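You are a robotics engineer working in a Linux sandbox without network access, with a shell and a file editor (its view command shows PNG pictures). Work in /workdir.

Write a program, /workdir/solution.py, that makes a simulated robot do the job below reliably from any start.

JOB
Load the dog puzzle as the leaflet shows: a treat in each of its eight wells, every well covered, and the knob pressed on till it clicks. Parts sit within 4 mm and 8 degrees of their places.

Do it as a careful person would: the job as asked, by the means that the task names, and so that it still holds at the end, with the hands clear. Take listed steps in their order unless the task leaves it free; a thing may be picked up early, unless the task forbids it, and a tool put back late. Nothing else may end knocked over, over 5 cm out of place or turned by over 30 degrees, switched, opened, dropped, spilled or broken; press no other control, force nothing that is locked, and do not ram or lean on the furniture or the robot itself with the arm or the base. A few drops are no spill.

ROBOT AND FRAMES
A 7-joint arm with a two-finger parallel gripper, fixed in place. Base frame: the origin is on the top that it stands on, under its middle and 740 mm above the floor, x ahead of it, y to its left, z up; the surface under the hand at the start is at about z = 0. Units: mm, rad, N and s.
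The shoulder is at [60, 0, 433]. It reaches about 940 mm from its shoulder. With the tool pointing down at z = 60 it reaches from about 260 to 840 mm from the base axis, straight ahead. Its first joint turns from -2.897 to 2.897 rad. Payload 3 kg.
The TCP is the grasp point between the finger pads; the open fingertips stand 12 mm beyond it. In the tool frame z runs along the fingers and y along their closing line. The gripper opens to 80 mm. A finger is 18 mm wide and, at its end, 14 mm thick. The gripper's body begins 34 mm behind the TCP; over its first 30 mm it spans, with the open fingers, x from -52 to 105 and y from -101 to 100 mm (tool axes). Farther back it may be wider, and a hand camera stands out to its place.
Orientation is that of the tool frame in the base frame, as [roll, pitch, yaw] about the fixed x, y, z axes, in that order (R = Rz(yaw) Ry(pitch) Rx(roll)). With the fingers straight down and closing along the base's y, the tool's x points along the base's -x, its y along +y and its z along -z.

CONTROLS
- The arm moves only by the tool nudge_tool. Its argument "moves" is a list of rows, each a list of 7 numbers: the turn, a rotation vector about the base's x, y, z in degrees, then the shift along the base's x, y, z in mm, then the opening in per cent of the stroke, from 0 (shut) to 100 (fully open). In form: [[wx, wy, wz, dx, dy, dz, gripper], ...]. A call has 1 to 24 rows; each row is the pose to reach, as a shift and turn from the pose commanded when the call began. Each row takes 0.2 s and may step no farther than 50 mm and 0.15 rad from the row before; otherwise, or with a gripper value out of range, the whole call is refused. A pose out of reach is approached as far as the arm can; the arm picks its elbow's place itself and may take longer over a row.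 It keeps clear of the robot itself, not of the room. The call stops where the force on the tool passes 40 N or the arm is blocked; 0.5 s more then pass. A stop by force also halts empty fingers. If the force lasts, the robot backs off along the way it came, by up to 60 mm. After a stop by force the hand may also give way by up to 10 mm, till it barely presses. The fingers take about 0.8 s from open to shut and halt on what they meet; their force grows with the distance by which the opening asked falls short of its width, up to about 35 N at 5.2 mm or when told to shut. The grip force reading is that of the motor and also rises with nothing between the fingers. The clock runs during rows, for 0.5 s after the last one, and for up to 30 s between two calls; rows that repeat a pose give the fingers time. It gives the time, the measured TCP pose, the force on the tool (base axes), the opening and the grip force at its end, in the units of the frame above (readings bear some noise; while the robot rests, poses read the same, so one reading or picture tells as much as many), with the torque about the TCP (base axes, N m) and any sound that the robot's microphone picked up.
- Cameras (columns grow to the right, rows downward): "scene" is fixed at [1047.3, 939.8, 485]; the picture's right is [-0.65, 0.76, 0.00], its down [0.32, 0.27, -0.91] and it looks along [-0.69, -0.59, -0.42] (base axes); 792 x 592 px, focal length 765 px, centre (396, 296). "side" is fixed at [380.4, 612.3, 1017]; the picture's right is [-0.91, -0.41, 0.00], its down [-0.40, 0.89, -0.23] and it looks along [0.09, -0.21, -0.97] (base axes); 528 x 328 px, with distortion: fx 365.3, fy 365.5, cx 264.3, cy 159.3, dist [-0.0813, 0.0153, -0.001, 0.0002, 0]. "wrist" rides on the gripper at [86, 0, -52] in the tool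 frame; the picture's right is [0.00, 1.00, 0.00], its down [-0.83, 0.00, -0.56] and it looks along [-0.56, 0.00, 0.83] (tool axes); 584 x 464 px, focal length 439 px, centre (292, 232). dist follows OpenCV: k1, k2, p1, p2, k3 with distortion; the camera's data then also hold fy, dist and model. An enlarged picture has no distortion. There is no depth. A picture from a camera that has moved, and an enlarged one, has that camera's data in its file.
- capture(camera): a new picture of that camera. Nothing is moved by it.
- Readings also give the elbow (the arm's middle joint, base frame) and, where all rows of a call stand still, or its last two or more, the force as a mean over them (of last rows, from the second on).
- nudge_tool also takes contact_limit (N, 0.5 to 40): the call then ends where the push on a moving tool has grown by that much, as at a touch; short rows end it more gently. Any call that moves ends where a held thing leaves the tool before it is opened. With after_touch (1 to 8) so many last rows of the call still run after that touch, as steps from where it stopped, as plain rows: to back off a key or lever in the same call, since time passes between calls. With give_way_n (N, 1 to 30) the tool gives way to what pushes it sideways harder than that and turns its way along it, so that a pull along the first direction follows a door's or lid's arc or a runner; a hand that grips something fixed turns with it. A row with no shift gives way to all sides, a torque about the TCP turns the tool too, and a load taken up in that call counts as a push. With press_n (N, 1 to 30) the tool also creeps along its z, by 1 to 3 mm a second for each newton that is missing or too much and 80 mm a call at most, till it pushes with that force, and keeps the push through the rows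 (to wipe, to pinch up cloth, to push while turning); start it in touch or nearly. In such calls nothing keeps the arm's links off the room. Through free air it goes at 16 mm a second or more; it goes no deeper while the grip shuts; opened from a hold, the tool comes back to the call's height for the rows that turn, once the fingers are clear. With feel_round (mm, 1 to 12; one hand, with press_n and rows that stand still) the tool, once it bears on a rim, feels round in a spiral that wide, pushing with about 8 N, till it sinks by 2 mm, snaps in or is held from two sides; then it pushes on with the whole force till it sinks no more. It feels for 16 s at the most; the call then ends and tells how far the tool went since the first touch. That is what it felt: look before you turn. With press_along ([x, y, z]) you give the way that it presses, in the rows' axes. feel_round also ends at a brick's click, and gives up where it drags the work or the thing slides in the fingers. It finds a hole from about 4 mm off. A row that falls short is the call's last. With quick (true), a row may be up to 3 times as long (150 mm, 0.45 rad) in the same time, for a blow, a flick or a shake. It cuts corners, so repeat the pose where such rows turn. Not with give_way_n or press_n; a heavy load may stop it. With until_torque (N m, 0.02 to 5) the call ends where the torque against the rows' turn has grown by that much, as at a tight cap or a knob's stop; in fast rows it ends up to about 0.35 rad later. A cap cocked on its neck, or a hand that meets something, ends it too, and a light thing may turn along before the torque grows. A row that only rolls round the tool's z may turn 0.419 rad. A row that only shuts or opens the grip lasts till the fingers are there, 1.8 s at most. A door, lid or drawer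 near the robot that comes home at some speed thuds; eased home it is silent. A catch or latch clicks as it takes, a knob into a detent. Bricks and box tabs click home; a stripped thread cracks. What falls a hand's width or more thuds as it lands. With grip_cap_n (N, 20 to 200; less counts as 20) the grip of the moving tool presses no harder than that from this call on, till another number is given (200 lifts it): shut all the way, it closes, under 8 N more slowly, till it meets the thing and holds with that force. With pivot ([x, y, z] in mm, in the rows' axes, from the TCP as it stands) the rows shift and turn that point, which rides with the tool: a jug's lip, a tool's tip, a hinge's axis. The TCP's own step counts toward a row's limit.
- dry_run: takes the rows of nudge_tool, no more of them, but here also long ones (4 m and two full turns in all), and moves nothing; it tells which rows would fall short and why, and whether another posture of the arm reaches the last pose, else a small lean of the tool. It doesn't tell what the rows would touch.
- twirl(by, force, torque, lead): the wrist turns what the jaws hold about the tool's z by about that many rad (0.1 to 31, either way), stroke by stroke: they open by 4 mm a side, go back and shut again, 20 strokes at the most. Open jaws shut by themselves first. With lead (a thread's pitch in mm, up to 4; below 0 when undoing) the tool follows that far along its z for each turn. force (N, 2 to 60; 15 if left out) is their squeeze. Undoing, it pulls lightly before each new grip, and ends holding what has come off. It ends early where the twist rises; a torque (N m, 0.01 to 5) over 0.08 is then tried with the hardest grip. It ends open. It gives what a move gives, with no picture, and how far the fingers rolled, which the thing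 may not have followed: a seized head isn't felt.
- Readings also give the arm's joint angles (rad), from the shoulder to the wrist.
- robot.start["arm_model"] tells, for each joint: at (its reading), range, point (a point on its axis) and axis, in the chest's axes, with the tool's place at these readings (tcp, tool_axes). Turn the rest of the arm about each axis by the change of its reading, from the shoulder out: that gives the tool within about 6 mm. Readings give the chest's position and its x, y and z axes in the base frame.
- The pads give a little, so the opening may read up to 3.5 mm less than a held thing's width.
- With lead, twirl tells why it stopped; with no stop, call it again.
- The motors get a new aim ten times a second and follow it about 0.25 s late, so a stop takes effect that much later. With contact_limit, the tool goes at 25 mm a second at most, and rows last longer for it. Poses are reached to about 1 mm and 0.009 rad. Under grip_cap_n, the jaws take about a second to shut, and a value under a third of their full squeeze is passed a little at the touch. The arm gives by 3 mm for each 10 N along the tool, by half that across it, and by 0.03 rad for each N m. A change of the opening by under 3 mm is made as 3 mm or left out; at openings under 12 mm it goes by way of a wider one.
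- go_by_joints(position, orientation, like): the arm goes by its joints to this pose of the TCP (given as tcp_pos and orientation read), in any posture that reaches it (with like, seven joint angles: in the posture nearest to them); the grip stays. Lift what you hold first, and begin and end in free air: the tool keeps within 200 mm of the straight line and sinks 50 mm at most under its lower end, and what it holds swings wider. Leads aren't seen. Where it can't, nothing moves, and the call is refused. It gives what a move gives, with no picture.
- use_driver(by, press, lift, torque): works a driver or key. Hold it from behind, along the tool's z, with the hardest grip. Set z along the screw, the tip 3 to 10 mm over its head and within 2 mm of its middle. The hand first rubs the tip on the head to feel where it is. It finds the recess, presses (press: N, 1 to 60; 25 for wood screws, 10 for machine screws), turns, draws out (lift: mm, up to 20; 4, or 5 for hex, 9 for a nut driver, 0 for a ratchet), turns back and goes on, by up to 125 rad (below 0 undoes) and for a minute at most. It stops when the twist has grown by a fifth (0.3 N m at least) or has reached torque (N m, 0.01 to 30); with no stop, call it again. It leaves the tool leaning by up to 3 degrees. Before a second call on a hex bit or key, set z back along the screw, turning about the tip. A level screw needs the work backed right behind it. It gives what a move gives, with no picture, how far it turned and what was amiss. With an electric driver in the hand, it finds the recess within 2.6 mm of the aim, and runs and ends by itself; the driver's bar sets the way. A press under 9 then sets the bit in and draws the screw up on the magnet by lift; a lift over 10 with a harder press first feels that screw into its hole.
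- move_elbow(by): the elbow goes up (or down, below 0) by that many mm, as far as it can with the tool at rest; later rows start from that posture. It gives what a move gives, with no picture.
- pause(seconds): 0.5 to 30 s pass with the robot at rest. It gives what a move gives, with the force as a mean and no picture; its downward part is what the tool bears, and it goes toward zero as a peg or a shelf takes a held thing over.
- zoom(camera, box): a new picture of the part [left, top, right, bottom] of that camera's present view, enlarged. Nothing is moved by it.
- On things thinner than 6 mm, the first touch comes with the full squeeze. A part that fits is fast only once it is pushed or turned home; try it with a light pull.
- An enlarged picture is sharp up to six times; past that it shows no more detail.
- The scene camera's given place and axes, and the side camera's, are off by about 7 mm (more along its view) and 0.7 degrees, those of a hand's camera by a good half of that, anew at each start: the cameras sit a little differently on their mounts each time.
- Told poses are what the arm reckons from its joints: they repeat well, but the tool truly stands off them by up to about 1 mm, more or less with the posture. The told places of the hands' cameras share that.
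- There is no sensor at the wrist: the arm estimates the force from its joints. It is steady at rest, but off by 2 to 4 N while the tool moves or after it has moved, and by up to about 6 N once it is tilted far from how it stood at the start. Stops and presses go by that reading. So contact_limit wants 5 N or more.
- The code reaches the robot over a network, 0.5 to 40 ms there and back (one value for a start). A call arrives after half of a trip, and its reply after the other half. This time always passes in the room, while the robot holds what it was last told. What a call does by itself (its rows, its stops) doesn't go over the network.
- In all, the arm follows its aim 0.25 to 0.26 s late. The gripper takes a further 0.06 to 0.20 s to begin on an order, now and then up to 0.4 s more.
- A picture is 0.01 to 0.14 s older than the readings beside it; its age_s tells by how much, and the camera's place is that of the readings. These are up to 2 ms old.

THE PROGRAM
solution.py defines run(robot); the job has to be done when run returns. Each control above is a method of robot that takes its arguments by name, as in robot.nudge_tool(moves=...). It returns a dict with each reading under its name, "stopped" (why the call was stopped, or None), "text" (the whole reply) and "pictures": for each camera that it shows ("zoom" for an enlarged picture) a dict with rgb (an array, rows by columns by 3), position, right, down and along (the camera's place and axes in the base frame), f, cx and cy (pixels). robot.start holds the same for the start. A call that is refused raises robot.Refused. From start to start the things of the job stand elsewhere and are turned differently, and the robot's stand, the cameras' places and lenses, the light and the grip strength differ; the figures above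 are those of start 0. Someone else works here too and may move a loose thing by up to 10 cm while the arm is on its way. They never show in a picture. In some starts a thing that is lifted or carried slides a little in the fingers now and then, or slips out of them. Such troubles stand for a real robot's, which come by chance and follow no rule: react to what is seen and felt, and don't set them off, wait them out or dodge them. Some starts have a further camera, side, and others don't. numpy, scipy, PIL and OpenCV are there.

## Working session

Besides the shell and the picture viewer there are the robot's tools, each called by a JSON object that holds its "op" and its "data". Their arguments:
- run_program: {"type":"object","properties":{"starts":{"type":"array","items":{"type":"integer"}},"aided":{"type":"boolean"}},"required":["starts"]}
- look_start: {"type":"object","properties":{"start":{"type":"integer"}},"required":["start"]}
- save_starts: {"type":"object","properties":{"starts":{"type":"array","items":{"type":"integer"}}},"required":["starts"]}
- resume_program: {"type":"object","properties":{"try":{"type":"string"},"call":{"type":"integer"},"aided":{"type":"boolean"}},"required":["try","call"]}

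Start 0 reads:
clock: 0.0
tcp_pos: [187.4, 364.5, 337.5]
orientation: [-3.14, 0.0, 3.141]
force: [0.0, 0.0, 0.0]
wrist_torque: [0.0, 0.0, 0.0]
gripper_width: 80.0
gripper_force: 0.1
joint angles: [1.215, -0.351, 0.021, 2.709, 0.01, 0.785, 1.227]
elbow: [47.0, -29.0, 758.1]
chest position: [-0.2, 0.2, 433.0]
chest axes: [[1.0, 0.0004, 0.0], [-0.0004, 1.0, 0.0], [0.0, 0.0, 1.0]]
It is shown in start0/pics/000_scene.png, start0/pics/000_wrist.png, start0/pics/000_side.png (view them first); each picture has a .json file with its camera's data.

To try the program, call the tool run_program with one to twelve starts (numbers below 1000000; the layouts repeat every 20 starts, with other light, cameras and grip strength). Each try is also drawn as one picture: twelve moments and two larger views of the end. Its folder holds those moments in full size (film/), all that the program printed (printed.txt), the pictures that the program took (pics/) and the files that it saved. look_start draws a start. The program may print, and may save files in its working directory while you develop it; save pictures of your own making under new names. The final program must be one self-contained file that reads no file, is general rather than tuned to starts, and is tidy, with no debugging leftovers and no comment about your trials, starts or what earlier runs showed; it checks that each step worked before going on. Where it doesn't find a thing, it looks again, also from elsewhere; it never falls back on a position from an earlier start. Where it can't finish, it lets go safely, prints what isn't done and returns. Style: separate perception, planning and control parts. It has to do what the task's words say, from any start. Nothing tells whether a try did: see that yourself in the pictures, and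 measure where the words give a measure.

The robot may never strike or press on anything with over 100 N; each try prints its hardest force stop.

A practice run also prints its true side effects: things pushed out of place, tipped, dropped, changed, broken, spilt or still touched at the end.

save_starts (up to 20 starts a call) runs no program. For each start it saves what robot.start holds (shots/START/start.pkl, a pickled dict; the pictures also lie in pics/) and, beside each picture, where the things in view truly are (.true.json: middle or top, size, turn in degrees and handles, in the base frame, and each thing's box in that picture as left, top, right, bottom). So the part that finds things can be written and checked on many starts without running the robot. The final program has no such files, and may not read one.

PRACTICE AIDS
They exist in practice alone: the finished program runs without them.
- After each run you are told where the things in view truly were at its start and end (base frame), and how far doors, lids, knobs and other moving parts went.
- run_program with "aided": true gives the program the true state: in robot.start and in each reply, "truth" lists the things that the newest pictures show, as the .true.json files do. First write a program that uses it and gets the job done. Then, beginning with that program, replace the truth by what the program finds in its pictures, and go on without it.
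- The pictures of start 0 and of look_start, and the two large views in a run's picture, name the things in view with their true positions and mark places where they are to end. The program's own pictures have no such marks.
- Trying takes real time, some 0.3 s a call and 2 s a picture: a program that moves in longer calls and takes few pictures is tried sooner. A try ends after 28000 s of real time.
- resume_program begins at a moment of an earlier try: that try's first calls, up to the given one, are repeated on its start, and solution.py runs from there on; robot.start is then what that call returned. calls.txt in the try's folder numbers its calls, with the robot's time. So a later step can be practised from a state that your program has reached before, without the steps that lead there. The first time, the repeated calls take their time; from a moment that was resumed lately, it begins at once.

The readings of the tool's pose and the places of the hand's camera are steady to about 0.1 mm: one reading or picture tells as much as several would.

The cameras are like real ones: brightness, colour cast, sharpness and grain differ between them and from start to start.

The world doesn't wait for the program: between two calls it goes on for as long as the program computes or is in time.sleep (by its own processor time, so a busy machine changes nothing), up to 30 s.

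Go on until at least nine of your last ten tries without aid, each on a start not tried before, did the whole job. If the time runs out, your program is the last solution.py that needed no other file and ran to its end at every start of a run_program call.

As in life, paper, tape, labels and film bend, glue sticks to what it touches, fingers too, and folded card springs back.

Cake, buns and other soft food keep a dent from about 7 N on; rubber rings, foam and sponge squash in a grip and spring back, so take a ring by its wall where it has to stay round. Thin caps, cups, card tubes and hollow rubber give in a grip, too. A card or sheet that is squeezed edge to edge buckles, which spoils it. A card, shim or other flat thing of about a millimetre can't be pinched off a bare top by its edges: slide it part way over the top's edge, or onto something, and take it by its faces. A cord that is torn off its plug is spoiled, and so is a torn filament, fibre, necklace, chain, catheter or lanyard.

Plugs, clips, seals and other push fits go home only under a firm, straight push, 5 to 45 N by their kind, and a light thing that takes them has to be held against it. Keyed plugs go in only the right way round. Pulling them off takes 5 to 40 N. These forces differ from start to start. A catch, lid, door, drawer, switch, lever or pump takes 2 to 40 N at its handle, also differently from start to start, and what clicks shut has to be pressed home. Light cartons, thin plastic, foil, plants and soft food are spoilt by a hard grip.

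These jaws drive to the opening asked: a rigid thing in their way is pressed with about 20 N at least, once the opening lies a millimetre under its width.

```bash
cd /workdir; ls -laR . | head -50; for f in start0/pics/*.json; do echo $f; cat $f; echo; done; nproc; free -g; python3 -c "import numpy, scipy, cv2, PIL; print(numpy.__version__, scipy.__version__, cv2.__version__, PIL.__version__)"; python3 --version
```

```text
.:
total 16
drwxr-xr-x  4 agent agent 4096 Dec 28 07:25 .
drwxr-xr-x 22 root  root  4096 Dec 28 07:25 ..
drwxr-xr-x  2 agent agent 4096 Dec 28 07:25 pics
drwxr-xr-x  3 agent agent 4096 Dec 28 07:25 start0

./pics:
total 8
drwxr-xr-x 2 agent agent 4096 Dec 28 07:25 .
drwxr-xr-x 4 agent agent 4096 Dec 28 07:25 ..

./start0:
total 12
drwxr-xr-x 3 agent agent 4096 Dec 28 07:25 .
drwxr-xr-x 4 agent agent 4096 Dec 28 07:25 ..
drwxr-xr-x 2 agent agent 4096 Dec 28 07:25 pics

./start0/pics:
total 1492
drwxr-xr-x 2 agent agent   4096 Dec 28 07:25 .
drwxr-xr-x 3 agent agent   4096 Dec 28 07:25 ..
-rw-r--r-- 1 agent agent    196 Jan  1  1970 000_scene.json
-rw-r--r-- 1 agent agent 810306 Jan  1  1970 000_scene.png
-rw-r--r-- 1 agent agent    274 Jan  1  1970 000_side.json
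-rw-r--r-- 1 agent agent 307102 Jan  1  1970 000_side.png
-rw-r--r-- 1 agent agent    192 Jan  1  1970 000_wrist.json
-rw-r--r-- 1 agent agent 385445 Jan  1  1970 000_wrist.png
start0/pics/000_scene.json
{"position": [1047.3, 939.8, 485.0], "right": [-0.6467, 0.7627, 0.0], "down": [0.3191, 0.2706, -0.9083], "along": [-0.6928, -0.5874, -0.4184], "f": 765.0, "cx": 396.0, "cy": 296.0, "age_s": 0.024}
start0/pics/000_side.json
{"position": [380.4, 612.3, 1017.0], "right": [-0.9118, -0.4106, 0.0], "down": [-0.3995, 0.8872, -0.2307], "along": [0.0947, -0.2103, -0.973], "f": 365.3, "cx": 264.3, "cy": 159.3, "fy": 365.5, "dist": [-0.0813, 0.0153, -0.001, 0.0002, 0], "model": "radial", "age_s": 0.026}
start0/pics/000_wrist.json
{"position": [100.9, 364.3, 389.4], "right": [-0.0004, 1.0, -0.0009], "down": [0.827, 0.0008, 0.5622], "along": [0.5622, -0.0006, -0.827], "f": 439.3, "cx": 292.0, "cy": 232.0, "age_s": 0.031}
2
               total        used        free      shared  buff/cache   available
Mem:               3           0           3           0           0           3
Swap:              0           0           0
2.3.5 1.16.1 4.12.0 12.3.0
Python 3.13.15
```

View /workdir/start0/pics/000_scene.png

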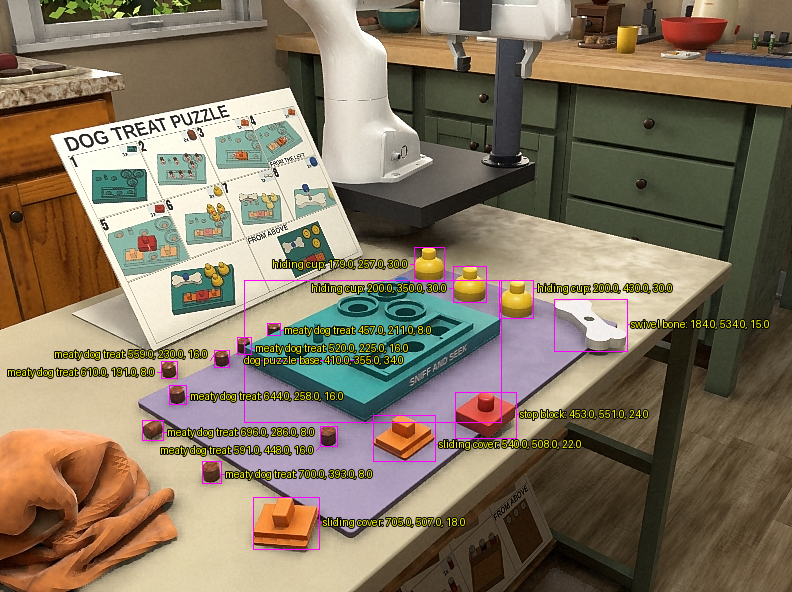

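View /workdir/start0/pics/000_wrist.png

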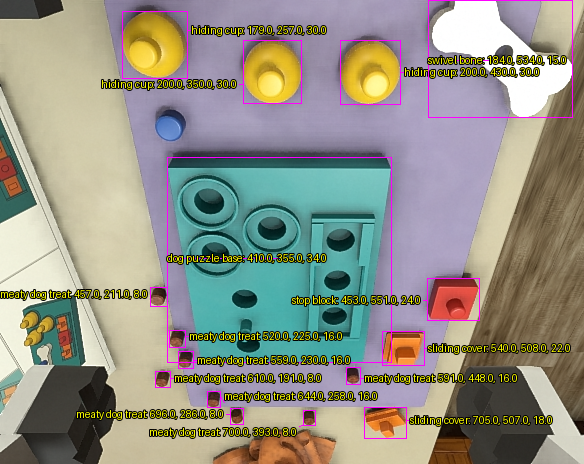

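View /workdir/start0/pics/000_side.png

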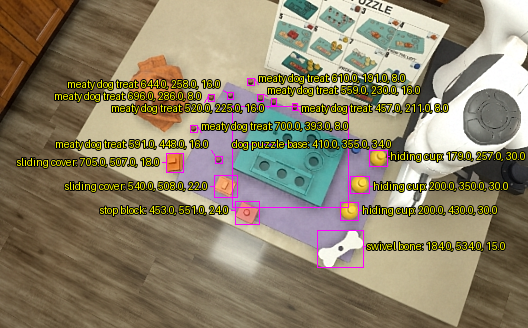

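{"op": "save_starts", "data": {"starts": [0,1,2,3,4,5,6,7,8,9,10,11,12,13,14,15,16,17,18,19]}}

```text
shots/0: start.pkl, pics/000_scene.true.json, pics/000_wrist.true.json, pics/000_side.true.json
shots/1: start.pkl, pics/000_scene.true.json, pics/000_wrist.true.json, pics/000_side.true.json
shots/2: start.pkl, pics/000_scene.true.json, pics/000_wrist.true.json, pics/000_side.true.json
shots/3: start.pkl, pics/000_scene.true.json, pics/000_wrist.true.json, pics/000_side.true.json
shots/4: start.pkl, pics/000_scene.true.json, pics/000_wrist.true.json, pics/000_side.true.json
shots/5: start.pkl, pics/000_scene.true.json, pics/000_wrist.true.json, pics/000_side.true.json
shots/6: start.pkl, pics/000_scene.true.json, pics/000_wrist.true.json, pics/000_side.true.json
shots/7: start.pkl, pics/000_scene.true.json, pics/000_wrist.true.json, pics/000_side.true.json
shots/8: start.pkl, pics/000_scene.true.json, pics/000_wrist.true.json, pics/000_side.true.json
shots/9: start.pkl, pics/000_scene.true.json, pics/000_wrist.true.json, pics/000_side.true.json
shots/10: start.pkl, pics/000_scene.true.json, pics/000_wrist.true.json, pics/000_side.true.json
shots/11: start.pkl, pics/000_scene.true.json, pics/000_wrist.true.json, pics/000_side.true.json
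shots/12: start.pkl, pics/000_scene.true.json, pics/000_wrist.true.json, pics/000_side.true.json
shots/13: start.pkl, pics/000_scene.true.json, pics/000_wrist.true.json, pics/000_side.true.json
shots/14: start.pkl, pics/000_scene.true.json, pics/000_wrist.true.json, pics/000_side.true.json
shots/15: start.pkl, pics/000_scene.true.json, pics/000_wrist.true.json, pics/000_side.true.json
shots/16: start.pkl, pics/000_scene.true.json, pics/000_wrist.true.json, pics/000_side.true.json
shots/17: start.pkl, pics/000_scene.true.json, pics/000_wrist.true.json, pics/000_side.true.json
shots/18: start.pkl, pics/000_scene.true.json, pics/000_wrist.true.json, pics/000_side.true.json
shots/19: start.pkl, pics/000_scene.true.json, pics/000_wrist.true.json, pics/000_side.true.json
```

```bash
cd /workdir; cat > solution.py <<'EOF'
import numpy as np
def run(robot):
    print({k:v for k,v in robot.start.items() if k not in('pictures',)})
    robot.zoom(camera="scene", box=[40,80,380,350])
    robot.zoom(camera="scene", box=[60,130,220,250])
    robot.zoom(camera="scene", box=[190,100,350,230])
    robot.zoom(camera="scene", box=[90,190,250,320])
    robot.zoom(camera="scene", box=[220,160,380,290])
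    robot.zoom(camera="scene", box=[230,240,530,440])
    r=robot.zoom(camera="wrist", box=[150,140,410,370])
    print({k:v for k,v in r.items() if k not in('pictures',)})
    print({k:{a:(b.shape if a=='rgb' else b) for a,b in v.items()} for k,v in r['pictures'].items()})
EOF
```

```text
(no output)
```

{"op": "run_program", "data": {"starts": [0], "aided": true}}

```text
start 0: the program ran to its end; ended at 0 s after 7 calls; force stops 0; side effects: none; picture: runs/002_start0/film.png
truly, at the start (base frame, mm): dog puzzle base middle [410.0, 355.0, 34.0], turned -180.0 degrees; meaty dog treat middle [700.0, 393.0, 8.0], turned -78.0 degrees; meaty dog treat middle [559.0, 230.0, 16.0], turned 13.0 degrees; meaty dog treat middle [520.0, 225.0, 16.0], turned -48.0 degrees; meaty dog treat middle [644.0, 258.0, 16.0], turned -99.0 degrees; meaty dog treat middle [591.0, 448.0, 16.0], turned -171.0 degrees; meaty dog treat middle [610.0, 191.0, 8.0], turned 30.0 degrees; meaty dog treat middle [457.0, 211.0, 8.0], turned 111.0 degrees; meaty dog treat middle [696.0, 286.0, 8.0], turned -86.0 degrees; sliding cover middle [705.0, 507.0, 18.0], turned -60.0 degrees; sliding cover middle [540.0, 508.0, 22.0], turned -180.0 degrees; stop block middle [453.0, 551.0, 24.0], turned -1.0 degrees; hiding cup middle [179.0, 257.0, 30.0], turned -46.0 degrees; hiding cup middle [200.0, 350.0, 30.0], turned -180.0 degrees; hiding cup middle [200.0, 430.0, 30.0], turned -180.0 degrees; swivel bone middle [184.0, 534.0, 15.0], turned 55.0 degrees
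truly, at the end (base frame, mm): dog puzzle base middle [410.0, 355.0, 34.0], turned -180.0 degrees; meaty dog treat middle [700.0, 393.0, 8.0], turned -78.0 degrees; meaty dog treat middle [559.0, 230.0, 16.0], turned 13.0 degrees; meaty dog treat middle [520.0, 225.0, 16.0], turned -48.0 degrees; meaty dog treat middle [644.0, 258.0, 16.0], turned -99.0 degrees; meaty dog treat middle [591.0, 448.0, 16.0], turned -171.0 degrees; meaty dog treat middle [610.0, 191.0, 8.0], turned 30.0 degrees; meaty dog treat middle [457.0, 211.0, 8.0], turned 111.0 degrees; meaty dog treat middle [696.0, 286.0, 8.0], turned -86.0 degrees; sliding cover middle [705.0, 507.0, 18.0], turned -60.0 degrees; sliding cover middle [540.0, 508.0, 22.0], turned -180.0 degrees; stop block middle [453.0, 551.0, 24.0], turned -1.0 degrees; hiding cup middle [179.0, 257.0, 30.0], turned -46.0 degrees; hiding cup middle [200.0, 350.0, 30.0], turned -180.0 degrees; hiding cup middle [200.0, 430.0, 30.0], turned -180.0 degrees; swivel bone middle [184.0, 534.0, 15.0], turned 55.0 degrees
g puzzle base', 'centre': [410.0, 355.0, 34.0], 'size': [264.0, 200.0, 52.0], 'yaw': -180.0, 'tilt': 0, 'foot_top_z': [8.0, 60.0]}, {'name': 'meaty dog treat', 'centre': [700.0, 393.0, 8.0], 'size': [17.0, 17.0, 16.0], 'yaw': -78.0, 'tilt': 0, 'foot_top_z': [0.0, 16.0]}, {'name': 'meaty dog treat', 'centre': [559.0, 230.0, 16.0], 'size': [17.0, 17.0, 16.0], 'yaw': 13.0, 'tilt': 0, 'foot_top_z': [8.0, 24.0]}, {'name': 'meaty dog treat', 'centre': [520.0, 225.0, 16.0], 'size': [17.0, 17.0, 16.0], 'yaw': -48.0, 'tilt': 0, 'foot_top_z': [8.0, 24.0]}, {'name': 'meaty dog treat', 'centre': [644.0, 258.0, 16.0], 'size': [17.0, 17.0, 16.0], 'yaw': -99.0, 'tilt': 0, 'foot_top_z': [8.0, 24.0]}, {'name': 'meaty dog treat', 'centre':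 [591.0, 448.0, 16.0], 'size': [17.0, 17.0, 16.0], 'yaw': -171.0, 'tilt': 0, 'foot_top_z': [8.0, 24.0]}, {'name': 'meaty dog treat', 'centre': [610.0, 191.0, 8.0], 'size': [17.0, 17.0, 16.0], 'yaw': 30.0, 'tilt': 0, 'foot_top_z': [0.0, 16.0]}, {'name': 'meaty dog treat', 'centre': [457.0, 211.0, 8.0], 'size': [17.0, 17.0, 16.0], 'yaw': 111.0, 'tilt': 0, 'foot_top_z': [0.0, 16.0]}, {'name': 'meaty dog treat', 'centre': [696.0, 286.0, 8.0], 'size': [17.0, 17.0, 16.0], 'yaw': -86.0, 'tilt': 90, 'foot_top_z': [-1.0, 18.0]}, {'name': 'sliding cover', 'centre': [705.0, 507.0, 18.0], 'size': [50.0, 46.0, 27.0], 'yaw': -60.0, 'tilt': 8, 'foot_top_z': [0.0, 35.0]}, {'name': 'sliding cover', 'centre': [540.0, 508.0, 22.0], 'size': [50.0, 46.0, 27.0], 'yaw': -180.0, 'tilt': 0, 'foot_top_z': [8.0, 35.0]}, {'name': 'stop block', 'centre': [453.0, 551.0, 24.0], 'size': [52.0, 46.0, 32.0], 'yaw': -1.0, 'tilt': 0, 'foot_top_z': [8.0, 40.0]}, {'name': 'hiding cup', 'centre': [179.0, 257.0, 30.0], 'size': [47.0, 47.0, 44.0], 'yaw': -46.0, 'tilt': 0, 'foot_top_z': [8.0, 52.0]}, {'name': 'hiding cup', 'centre': [200.0, 350.0, 30.0], 'size': [47.0, 47.0, 44.0], 'yaw': -180.0, 'tilt': 0, 'foot_top_z': [8.0, 52.0]}, {'name': 'hiding cup', 'centre': [200.0, 430.0, 30.0], 'size': [47.0, 47.0, 44.0], 'yaw': -180.0, 'tilt': 0, 'foot_top_z': [8.0, 52.0]}, {'name': 'swivel bone', 'centre': [184.0, 534.0, 15.0], 'size': [123.0, 54.0, 14.0], 'yaw': 55.0, 'tilt': 0, 'foot_top_z': [8.0, 22.0]}]}
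{'zoom': {'position': array([101.1, 364.4, 389.5]), 'right': array([ 4.e-04,  1.e+00, -6.e-04]), 'down': array([ 8.270e-01, -1.000e-04,  5.622e-01]), 'along': array([ 5.622e-01, -8.000e-04, -8.270e-01]), 'f': 886.3, 'cx': 316.2, 'cy': 185.6, 'age_s': 0.045, 'rgb': (464, 584, 3)}}
```

```bash
cd /workdir; ls -R runs shots/0; cat runs/002_start0/printed.txt | head -c 5000; cat runs/002_start0/calls.txt; cat shots/0/pics/000_wrist.true.json
```

```text
runs:
002_start0

runs/002_start0:
calls.txt
film
film.png
pics
printed.txt
solution.py

runs/002_start0/film:
00_0s.png
01_0s.png
02_0s.png
03_0s.png
04_0s.png
05_0s.png
06_0s.png
07_0s.png
08_0s.png
09_0s.png
10_0s.png
11_0s.png

runs/002_start0/pics:
000_scene.json
000_scene.png
000_side.json
000_side.png
000_wrist.json
000_wrist.png
001_zoom.json
001_zoom.png
002_zoom.json
002_zoom.png
003_zoom.json
003_zoom.png
004_zoom.json
004_zoom.png
005_zoom.json
005_zoom.png
006_zoom.json
006_zoom.png
007_zoom.json
007_zoom.png

shots/0:
pics
start.pkl

shots/0/pics:
000_scene.json
000_scene.png
000_scene.true.json
000_side.json
000_side.png
000_side.true.json
000_wrist.json
000_wrist.png
000_wrist.true.json
{'stopped': None, 'text': 'clock: 0.0\ntcp_pos: [187.4, 364.5, 337.5]\norientation: [-3.14, 0.0, 3.141]\nforce: [0.0, 0.0, 0.0]\nwrist_torque: [0.0, 0.0, 0.0]\ngripper_width: 80.0\ngripper_force: 0.1\njoint angles: [1.215, -0.351, 0.021, 2.709, 0.01, 0.785, 1.227]\nelbow: [47.0, -29.0, 758.1]\nchest position: [-0.2, 0.2, 433.0]\nchest axes: [[1.0, 0.0004, 0.0], [-0.0004, 1.0, 0.0], [0.0, 0.0, 1.0]]', 'clock': 0.0, 'tcp_pos': [187.4, 364.5, 337.5], 'orientation': [-3.14, 0.0, 3.141], 'force': [0.0, 0.0, 0.0], 'wrist_torque': [0.0, 0.0, 0.0], 'gripper_width': 80.0, 'gripper_force': 0.1, 'joint angles': [1.215, -0.351, 0.021, 2.709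, 0.01, 0.785, 1.227], 'elbow': [47.0, -29.0, 758.1], 'chest position': [-0.2, 0.2, 433.0], 'chest axes': [[1.0, 0.0004, 0.0], [-0.0004, 1.0, 0.0], [0.0, 0.0, 1.0]], 'truth': [{'name': 'dog puzzle base', 'centre': [410.0, 355.0, 34.0], 'size': [264.0, 200.0, 52.0], 'yaw': -180.0, 'tilt': 0, 'foot_top_z': [8.0, 60.0]}, {'name': 'meaty dog treat', 'centre': [700.0, 393.0, 8.0], 'size': [17.0, 17.0, 16.0], 'yaw': -78.0, 'tilt': 0, 'foot_top_z': [0.0, 16.0]}, {'name': 'meaty dog treat', 'centre': [559.0, 230.0, 16.0], 'size': [17.0, 17.0, 16.0], 'yaw': 13.0, 'tilt': 0, 'foot_top_z': [8.0, 24.0]}, {'name': 'meaty dog treat', 'centre': [520.0, 225.0, 16.0], 'size': [17.0, 17.0, 16.0], 'yaw': -48.0, 'tilt': 0, 'foot_top_z': [8.0, 24.0]}, {'name': 'meaty dog treat', 'centre': [644.0, 258.0, 16.0], 'size': [17.0, 17.0, 16.0], 'yaw': -99.0, 'tilt': 0, 'foot_top_z': [8.0, 24.0]}, {'name': 'meaty dog treat', 'centre': [591.0, 448.0, 16.0], 'size': [17.0, 17.0, 16.0], 'yaw': -171.0, 'tilt': 0, 'foot_top_z': [8.0, 24.0]}, {'name': 'meaty dog treat', 'centre': [610.0, 191.0, 8.0], 'size': [17.0, 17.0, 16.0], 'yaw': 30.0, 'tilt': 0, 'foot_top_z': [0.0, 16.0]}, {'name': 'meaty dog treat', 'centre': [457.0, 211.0, 8.0], 'size': [17.0, 17.0, 16.0], 'yaw': 111.0, 'tilt': 0, 'foot_top_z': [0.0, 16.0]}, {'name': 'meaty dog treat', 'centre': [696.0, 286.0, 8.0], 'size': [17.0, 17.0, 16.0], 'yaw': -86.0, 'tilt': 90, 'foot_top_z': [-1.0, 18.0]}, {'name': 'sliding cover', 'centre': [705.0, 507.0, 18.0], 'size': [50.0, 46.0, 27.0], 'yaw': -60.0, 'tilt': 8, 'foot_top_z': [0.0, 35.0]}, {'name': 'sliding cover', 'centre': [540.0, 508.0, 22.0], 'size': [50.0, 46.0, 27.0], 'yaw': -180.0, 'tilt': 0, 'foot_top_z': [8.0, 35.0]}, {'name': 'stop block', 'centre': [453.0, 551.0, 24.0], 'size': [52.0, 46.0, 32.0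], 'yaw': -1.0, 'tilt': 0, 'foot_top_z': [8.0, 40.0]}, {'name': 'hiding cup', 'centre': [179.0, 257.0, 30.0], 'size': [47.0, 47.0, 44.0], 'yaw': -46.0, 'tilt': 0, 'foot_top_z': [8.0, 52.0]}, {'name': 'hiding cup', 'centre': [200.0, 350.0, 30.0], 'size': [47.0, 47.0, 44.0], 'yaw': -180.0, 'tilt': 0, 'foot_top_z': [8.0, 52.0]}, {'name': 'hiding cup', 'centre': [200.0, 430.0, 30.0], 'size': [47.0, 47.0, 44.0], 'yaw': -180.0, 'tilt': 0, 'foot_top_z': [8.0, 52.0]}, {'name': 'swivel bone', 'centre': [184.0, 534.0, 15.0], 'size': [123.0, 54.0, 14.0], 'yaw': 55.0, 'tilt': 0, 'foot_top_z': [8.0, 22.0]}], 'arm_model': {'at': [1.21388, -0.35116, 0.02129, 2.70823, 0.00977, 0.78575, 1.22697], 'range': [[-2.86234, 2.86234], [-1.72788, 1.72788], [-2.86234, 2.86234], [0.10472, 3.03687], [-2.86234, 2.86234], [-0.57596, 3.12414], [-3.64774, 2.07694]], 'point': [[60.0, 0.0, 0.0], [60.0, 0.0, 0.0], [22.0, -101.9, 296.7], [47.4, -28.7, 325.1], [157.9, 281.9, 111.6], [157.9, 281.9, 111.6], [187.6, 364.7, 4.5]], 'axis': [[0.0, 0.0, 1.0], [-0.937, 0.3494, 0.0], [-0.1202, -0.3224, 0.939], [-0.9437, 0.3306, -0.0073], [0.2385, 0.665, -0.7077], [-0.9415, 0.3372, -0.0004], [0.0, -0.0012, -1.0]], 'slides': [False, False, False, False, False, False, False], 'tcp': [187.6, 364.5, -95.5], 'tool_axes': [[-1.0, 0.0, 0.0], [0.0, 1.0, -0.0012], [0.0, -0.0012, -1.0]]}}
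{'stopped': None, 'text': '2.02 times; it has an f, cx and cy of its own', '2.02 times; it has an f, cx and cy of its own': '', 'truth': [{'name': 'dog puzzle base', 'centre': [410.0, 355.0, 34.0], 'size': [264.0, 200.0, 52.0], 'yaw': -180.0, 'tilt': 0, 'foot_top_z': [8.0, 60.0]}, {'name': 'meaty dog treat', 'centre': [700.0, 393.0, 8.0], 'size': [17.0, 17.0, 16.0], 'yaw': -78.0, 'tilt': 0, 'foot_top_z': [0.0, 16.0]}, {'name': 'meaty dog treat', 'centre': [559.0, 230.0, 16.0], 'size': [17.0, 17.0, 16.0], 'yaw': 13.0, 'tilt': 0, 'foot_top_z': [8.0, 24.0]}, {'name': 'meaty dog treat', 'centre': [520.0, 225.0, 16.0], 'size': [17.0, 17.0, 16.0], 'yaw': -48.0, 'tilt': 0, 'foot_top_z': [8.0, 24.0]}, {'name': 'meaty dog treat', 'centre': [644.0, 258.0, 16.0], 'size': [17.0, 17.0, 16.0], 'yaw': -99.0, 'tilt': 0, 'foot_top_z': [8.0, 24.0]}, {'name': 'meaty dog treat', 'centre': [591.0, 448.0, 16.0], 'size': [17.0, 17.0, 16.0], 'yaw': -171.0, 'tilt': 0, 'foot_top_z': [8.0, 24.0]}, {'name': 'meaty dog treat', 'centre': [610.0, 191.0, 8.0], 'size': [17.0, 17.0, 16.0], 'yaw': 30.0, 'tilt': 0, 'foot_top_z': [0.0, 16.0]}, {'name': 'meaty dog treat', 'centre': [457.0, 211.0, 8.0], 'size': [17.0, 17.0, 11 0.1 s zoom
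2 0.1 s zoom
3 0.1 s zoom
4 0.2 s zoom
5 0.2 s zoom
6 0.2 s zoom
7 0.3 s zoom
{"time_s": 0.0, "things": [{"name": "dog puzzle base", "centre": [410.0, 355.0, 34.0], "size": [264.0, 200.0, 52.0], "yaw": -180.0, "tilt": 0, "foot_top_z": [8.0, 60.0], "box": [167, 157, 391, 362]}, {"name": "meaty dog treat", "centre": [700.0, 393.0, 8.0], "size": [17.0, 17.0, 16.0], "yaw": -78.0, "tilt": 0, "foot_top_z": [0.0, 16.0], "box": [303, 410, 315, 425]}, {"name": "meaty dog treat", "centre": [559.0, 230.0, 16.0], "size": [17.0, 17.0, 16.0], "yaw": 13.0, "tilt": 0, "foot_top_z": [8.0, 24.0], "box": [178, 351, 193, 368]}, {"name": "meaty dog treat", "centre": [520.0, 225.0, 16.0], "size": [17.0, 17.0, 16.0], "yaw": -48.0, "tilt": 0, "foot_top_z": [8.0, 24.0], "box": [169, 330, 185, 347]}, {"name": "meaty dog treat", "centre": [644.0, 258.0, 16.0], "size": [17.0, 17.0, 16.0], "yaw": -99.0, "tilt": 0, "foot_top_z": [8.0, 24.0], "box": [207, 391, 220, 407]}, {"name": "meaty dog treat", "centre": [591.0, 448.0, 16.0], "size": [17.0, 17.0, 16.0], "yaw": -171.0, "tilt": 0, "foot_top_z": [8.0, 24.0], "box": [346, 367, 360, 384]}, {"name": "meaty dog treat", "centre": [610.0, 191.0, 8.0], "size": [17.0, 17.0, 16.0], "yaw": 30.0, "tilt": 0, "foot_top_z": [0.0, 16.0], "box": [155, 371, 170, 387]}, {"name": "meaty dog treat", "centre": [457.0, 211.0, 8.0], "size": [17.0, 17.0, 16.0], "yaw": 111.0, "tilt": 0, "foot_top_z": [0.0, 16.0], "box": [150, 287, 167, 306]}, {"name": "meaty dog treat", "centre": [696.0, 286.0, 8.0], "size": [17.0, 17.0, 16.0], "yaw": -86.0, "tilt": 90, "foot_top_z": [-1.0, 18.0], "box": [230, 408, 243, 424]}, {"name": "sliding cover", "centre": [705.0, 507.0, 18.0], "size": [50.0, 46.0, 27.0], "yaw": -60.0, "tilt": 8, "foot_top_z": [0.0, 35.0], "box": [364, 407, 406, 438]},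 {"name": "sliding cover", "centre": [540.0, 508.0, 22.0], "size": [50.0, 46.0, 27.0], "yaw": -180.0, "tilt": 0, "foot_top_z": [8.0, 35.0], "box": [382, 331, 424, 365]}, {"name": "stop block", "centre": [453.0, 551.0, 24.0], "size": [52.0, 46.0, 32.0], "yaw": -1.0, "tilt": 0, "foot_top_z": [8.0, 40.0], "box": [427, 278, 479, 320]}, {"name": "hiding cup", "centre": [179.0, 257.0, 30.0], "size": [47.0, 47.0, 44.0], "yaw": -46.0, "tilt": 0, "foot_top_z": [8.0, 52.0], "box": [122, 11, 187, 78]}, {"name": "hiding cup", "centre": [200.0, 350.0, 30.0], "size": [47.0, 47.0, 44.0], "yaw": -180.0, "tilt": 0, "foot_top_z": [8.0, 52.0], "box": [243, 40, 301, 103]}, {"name": "hiding cup", "centre": [200.0, 430.0, 30.0], "size": [47.0, 47.0, 44.0], "yaw": -180.0, "tilt": 0, "foot_top_z": [8.0, 52.0], "box": [340, 40, 400, 104]}, {"name": "swivel bone", "centre": [184.0, 534.0, 15.0], "size": [123.0, 54.0, 14.0], "yaw": 55.0, "tilt": 0, "foot_top_z": [8.0, 22.0], "box": [428, 0, 572, 117]}]}
```

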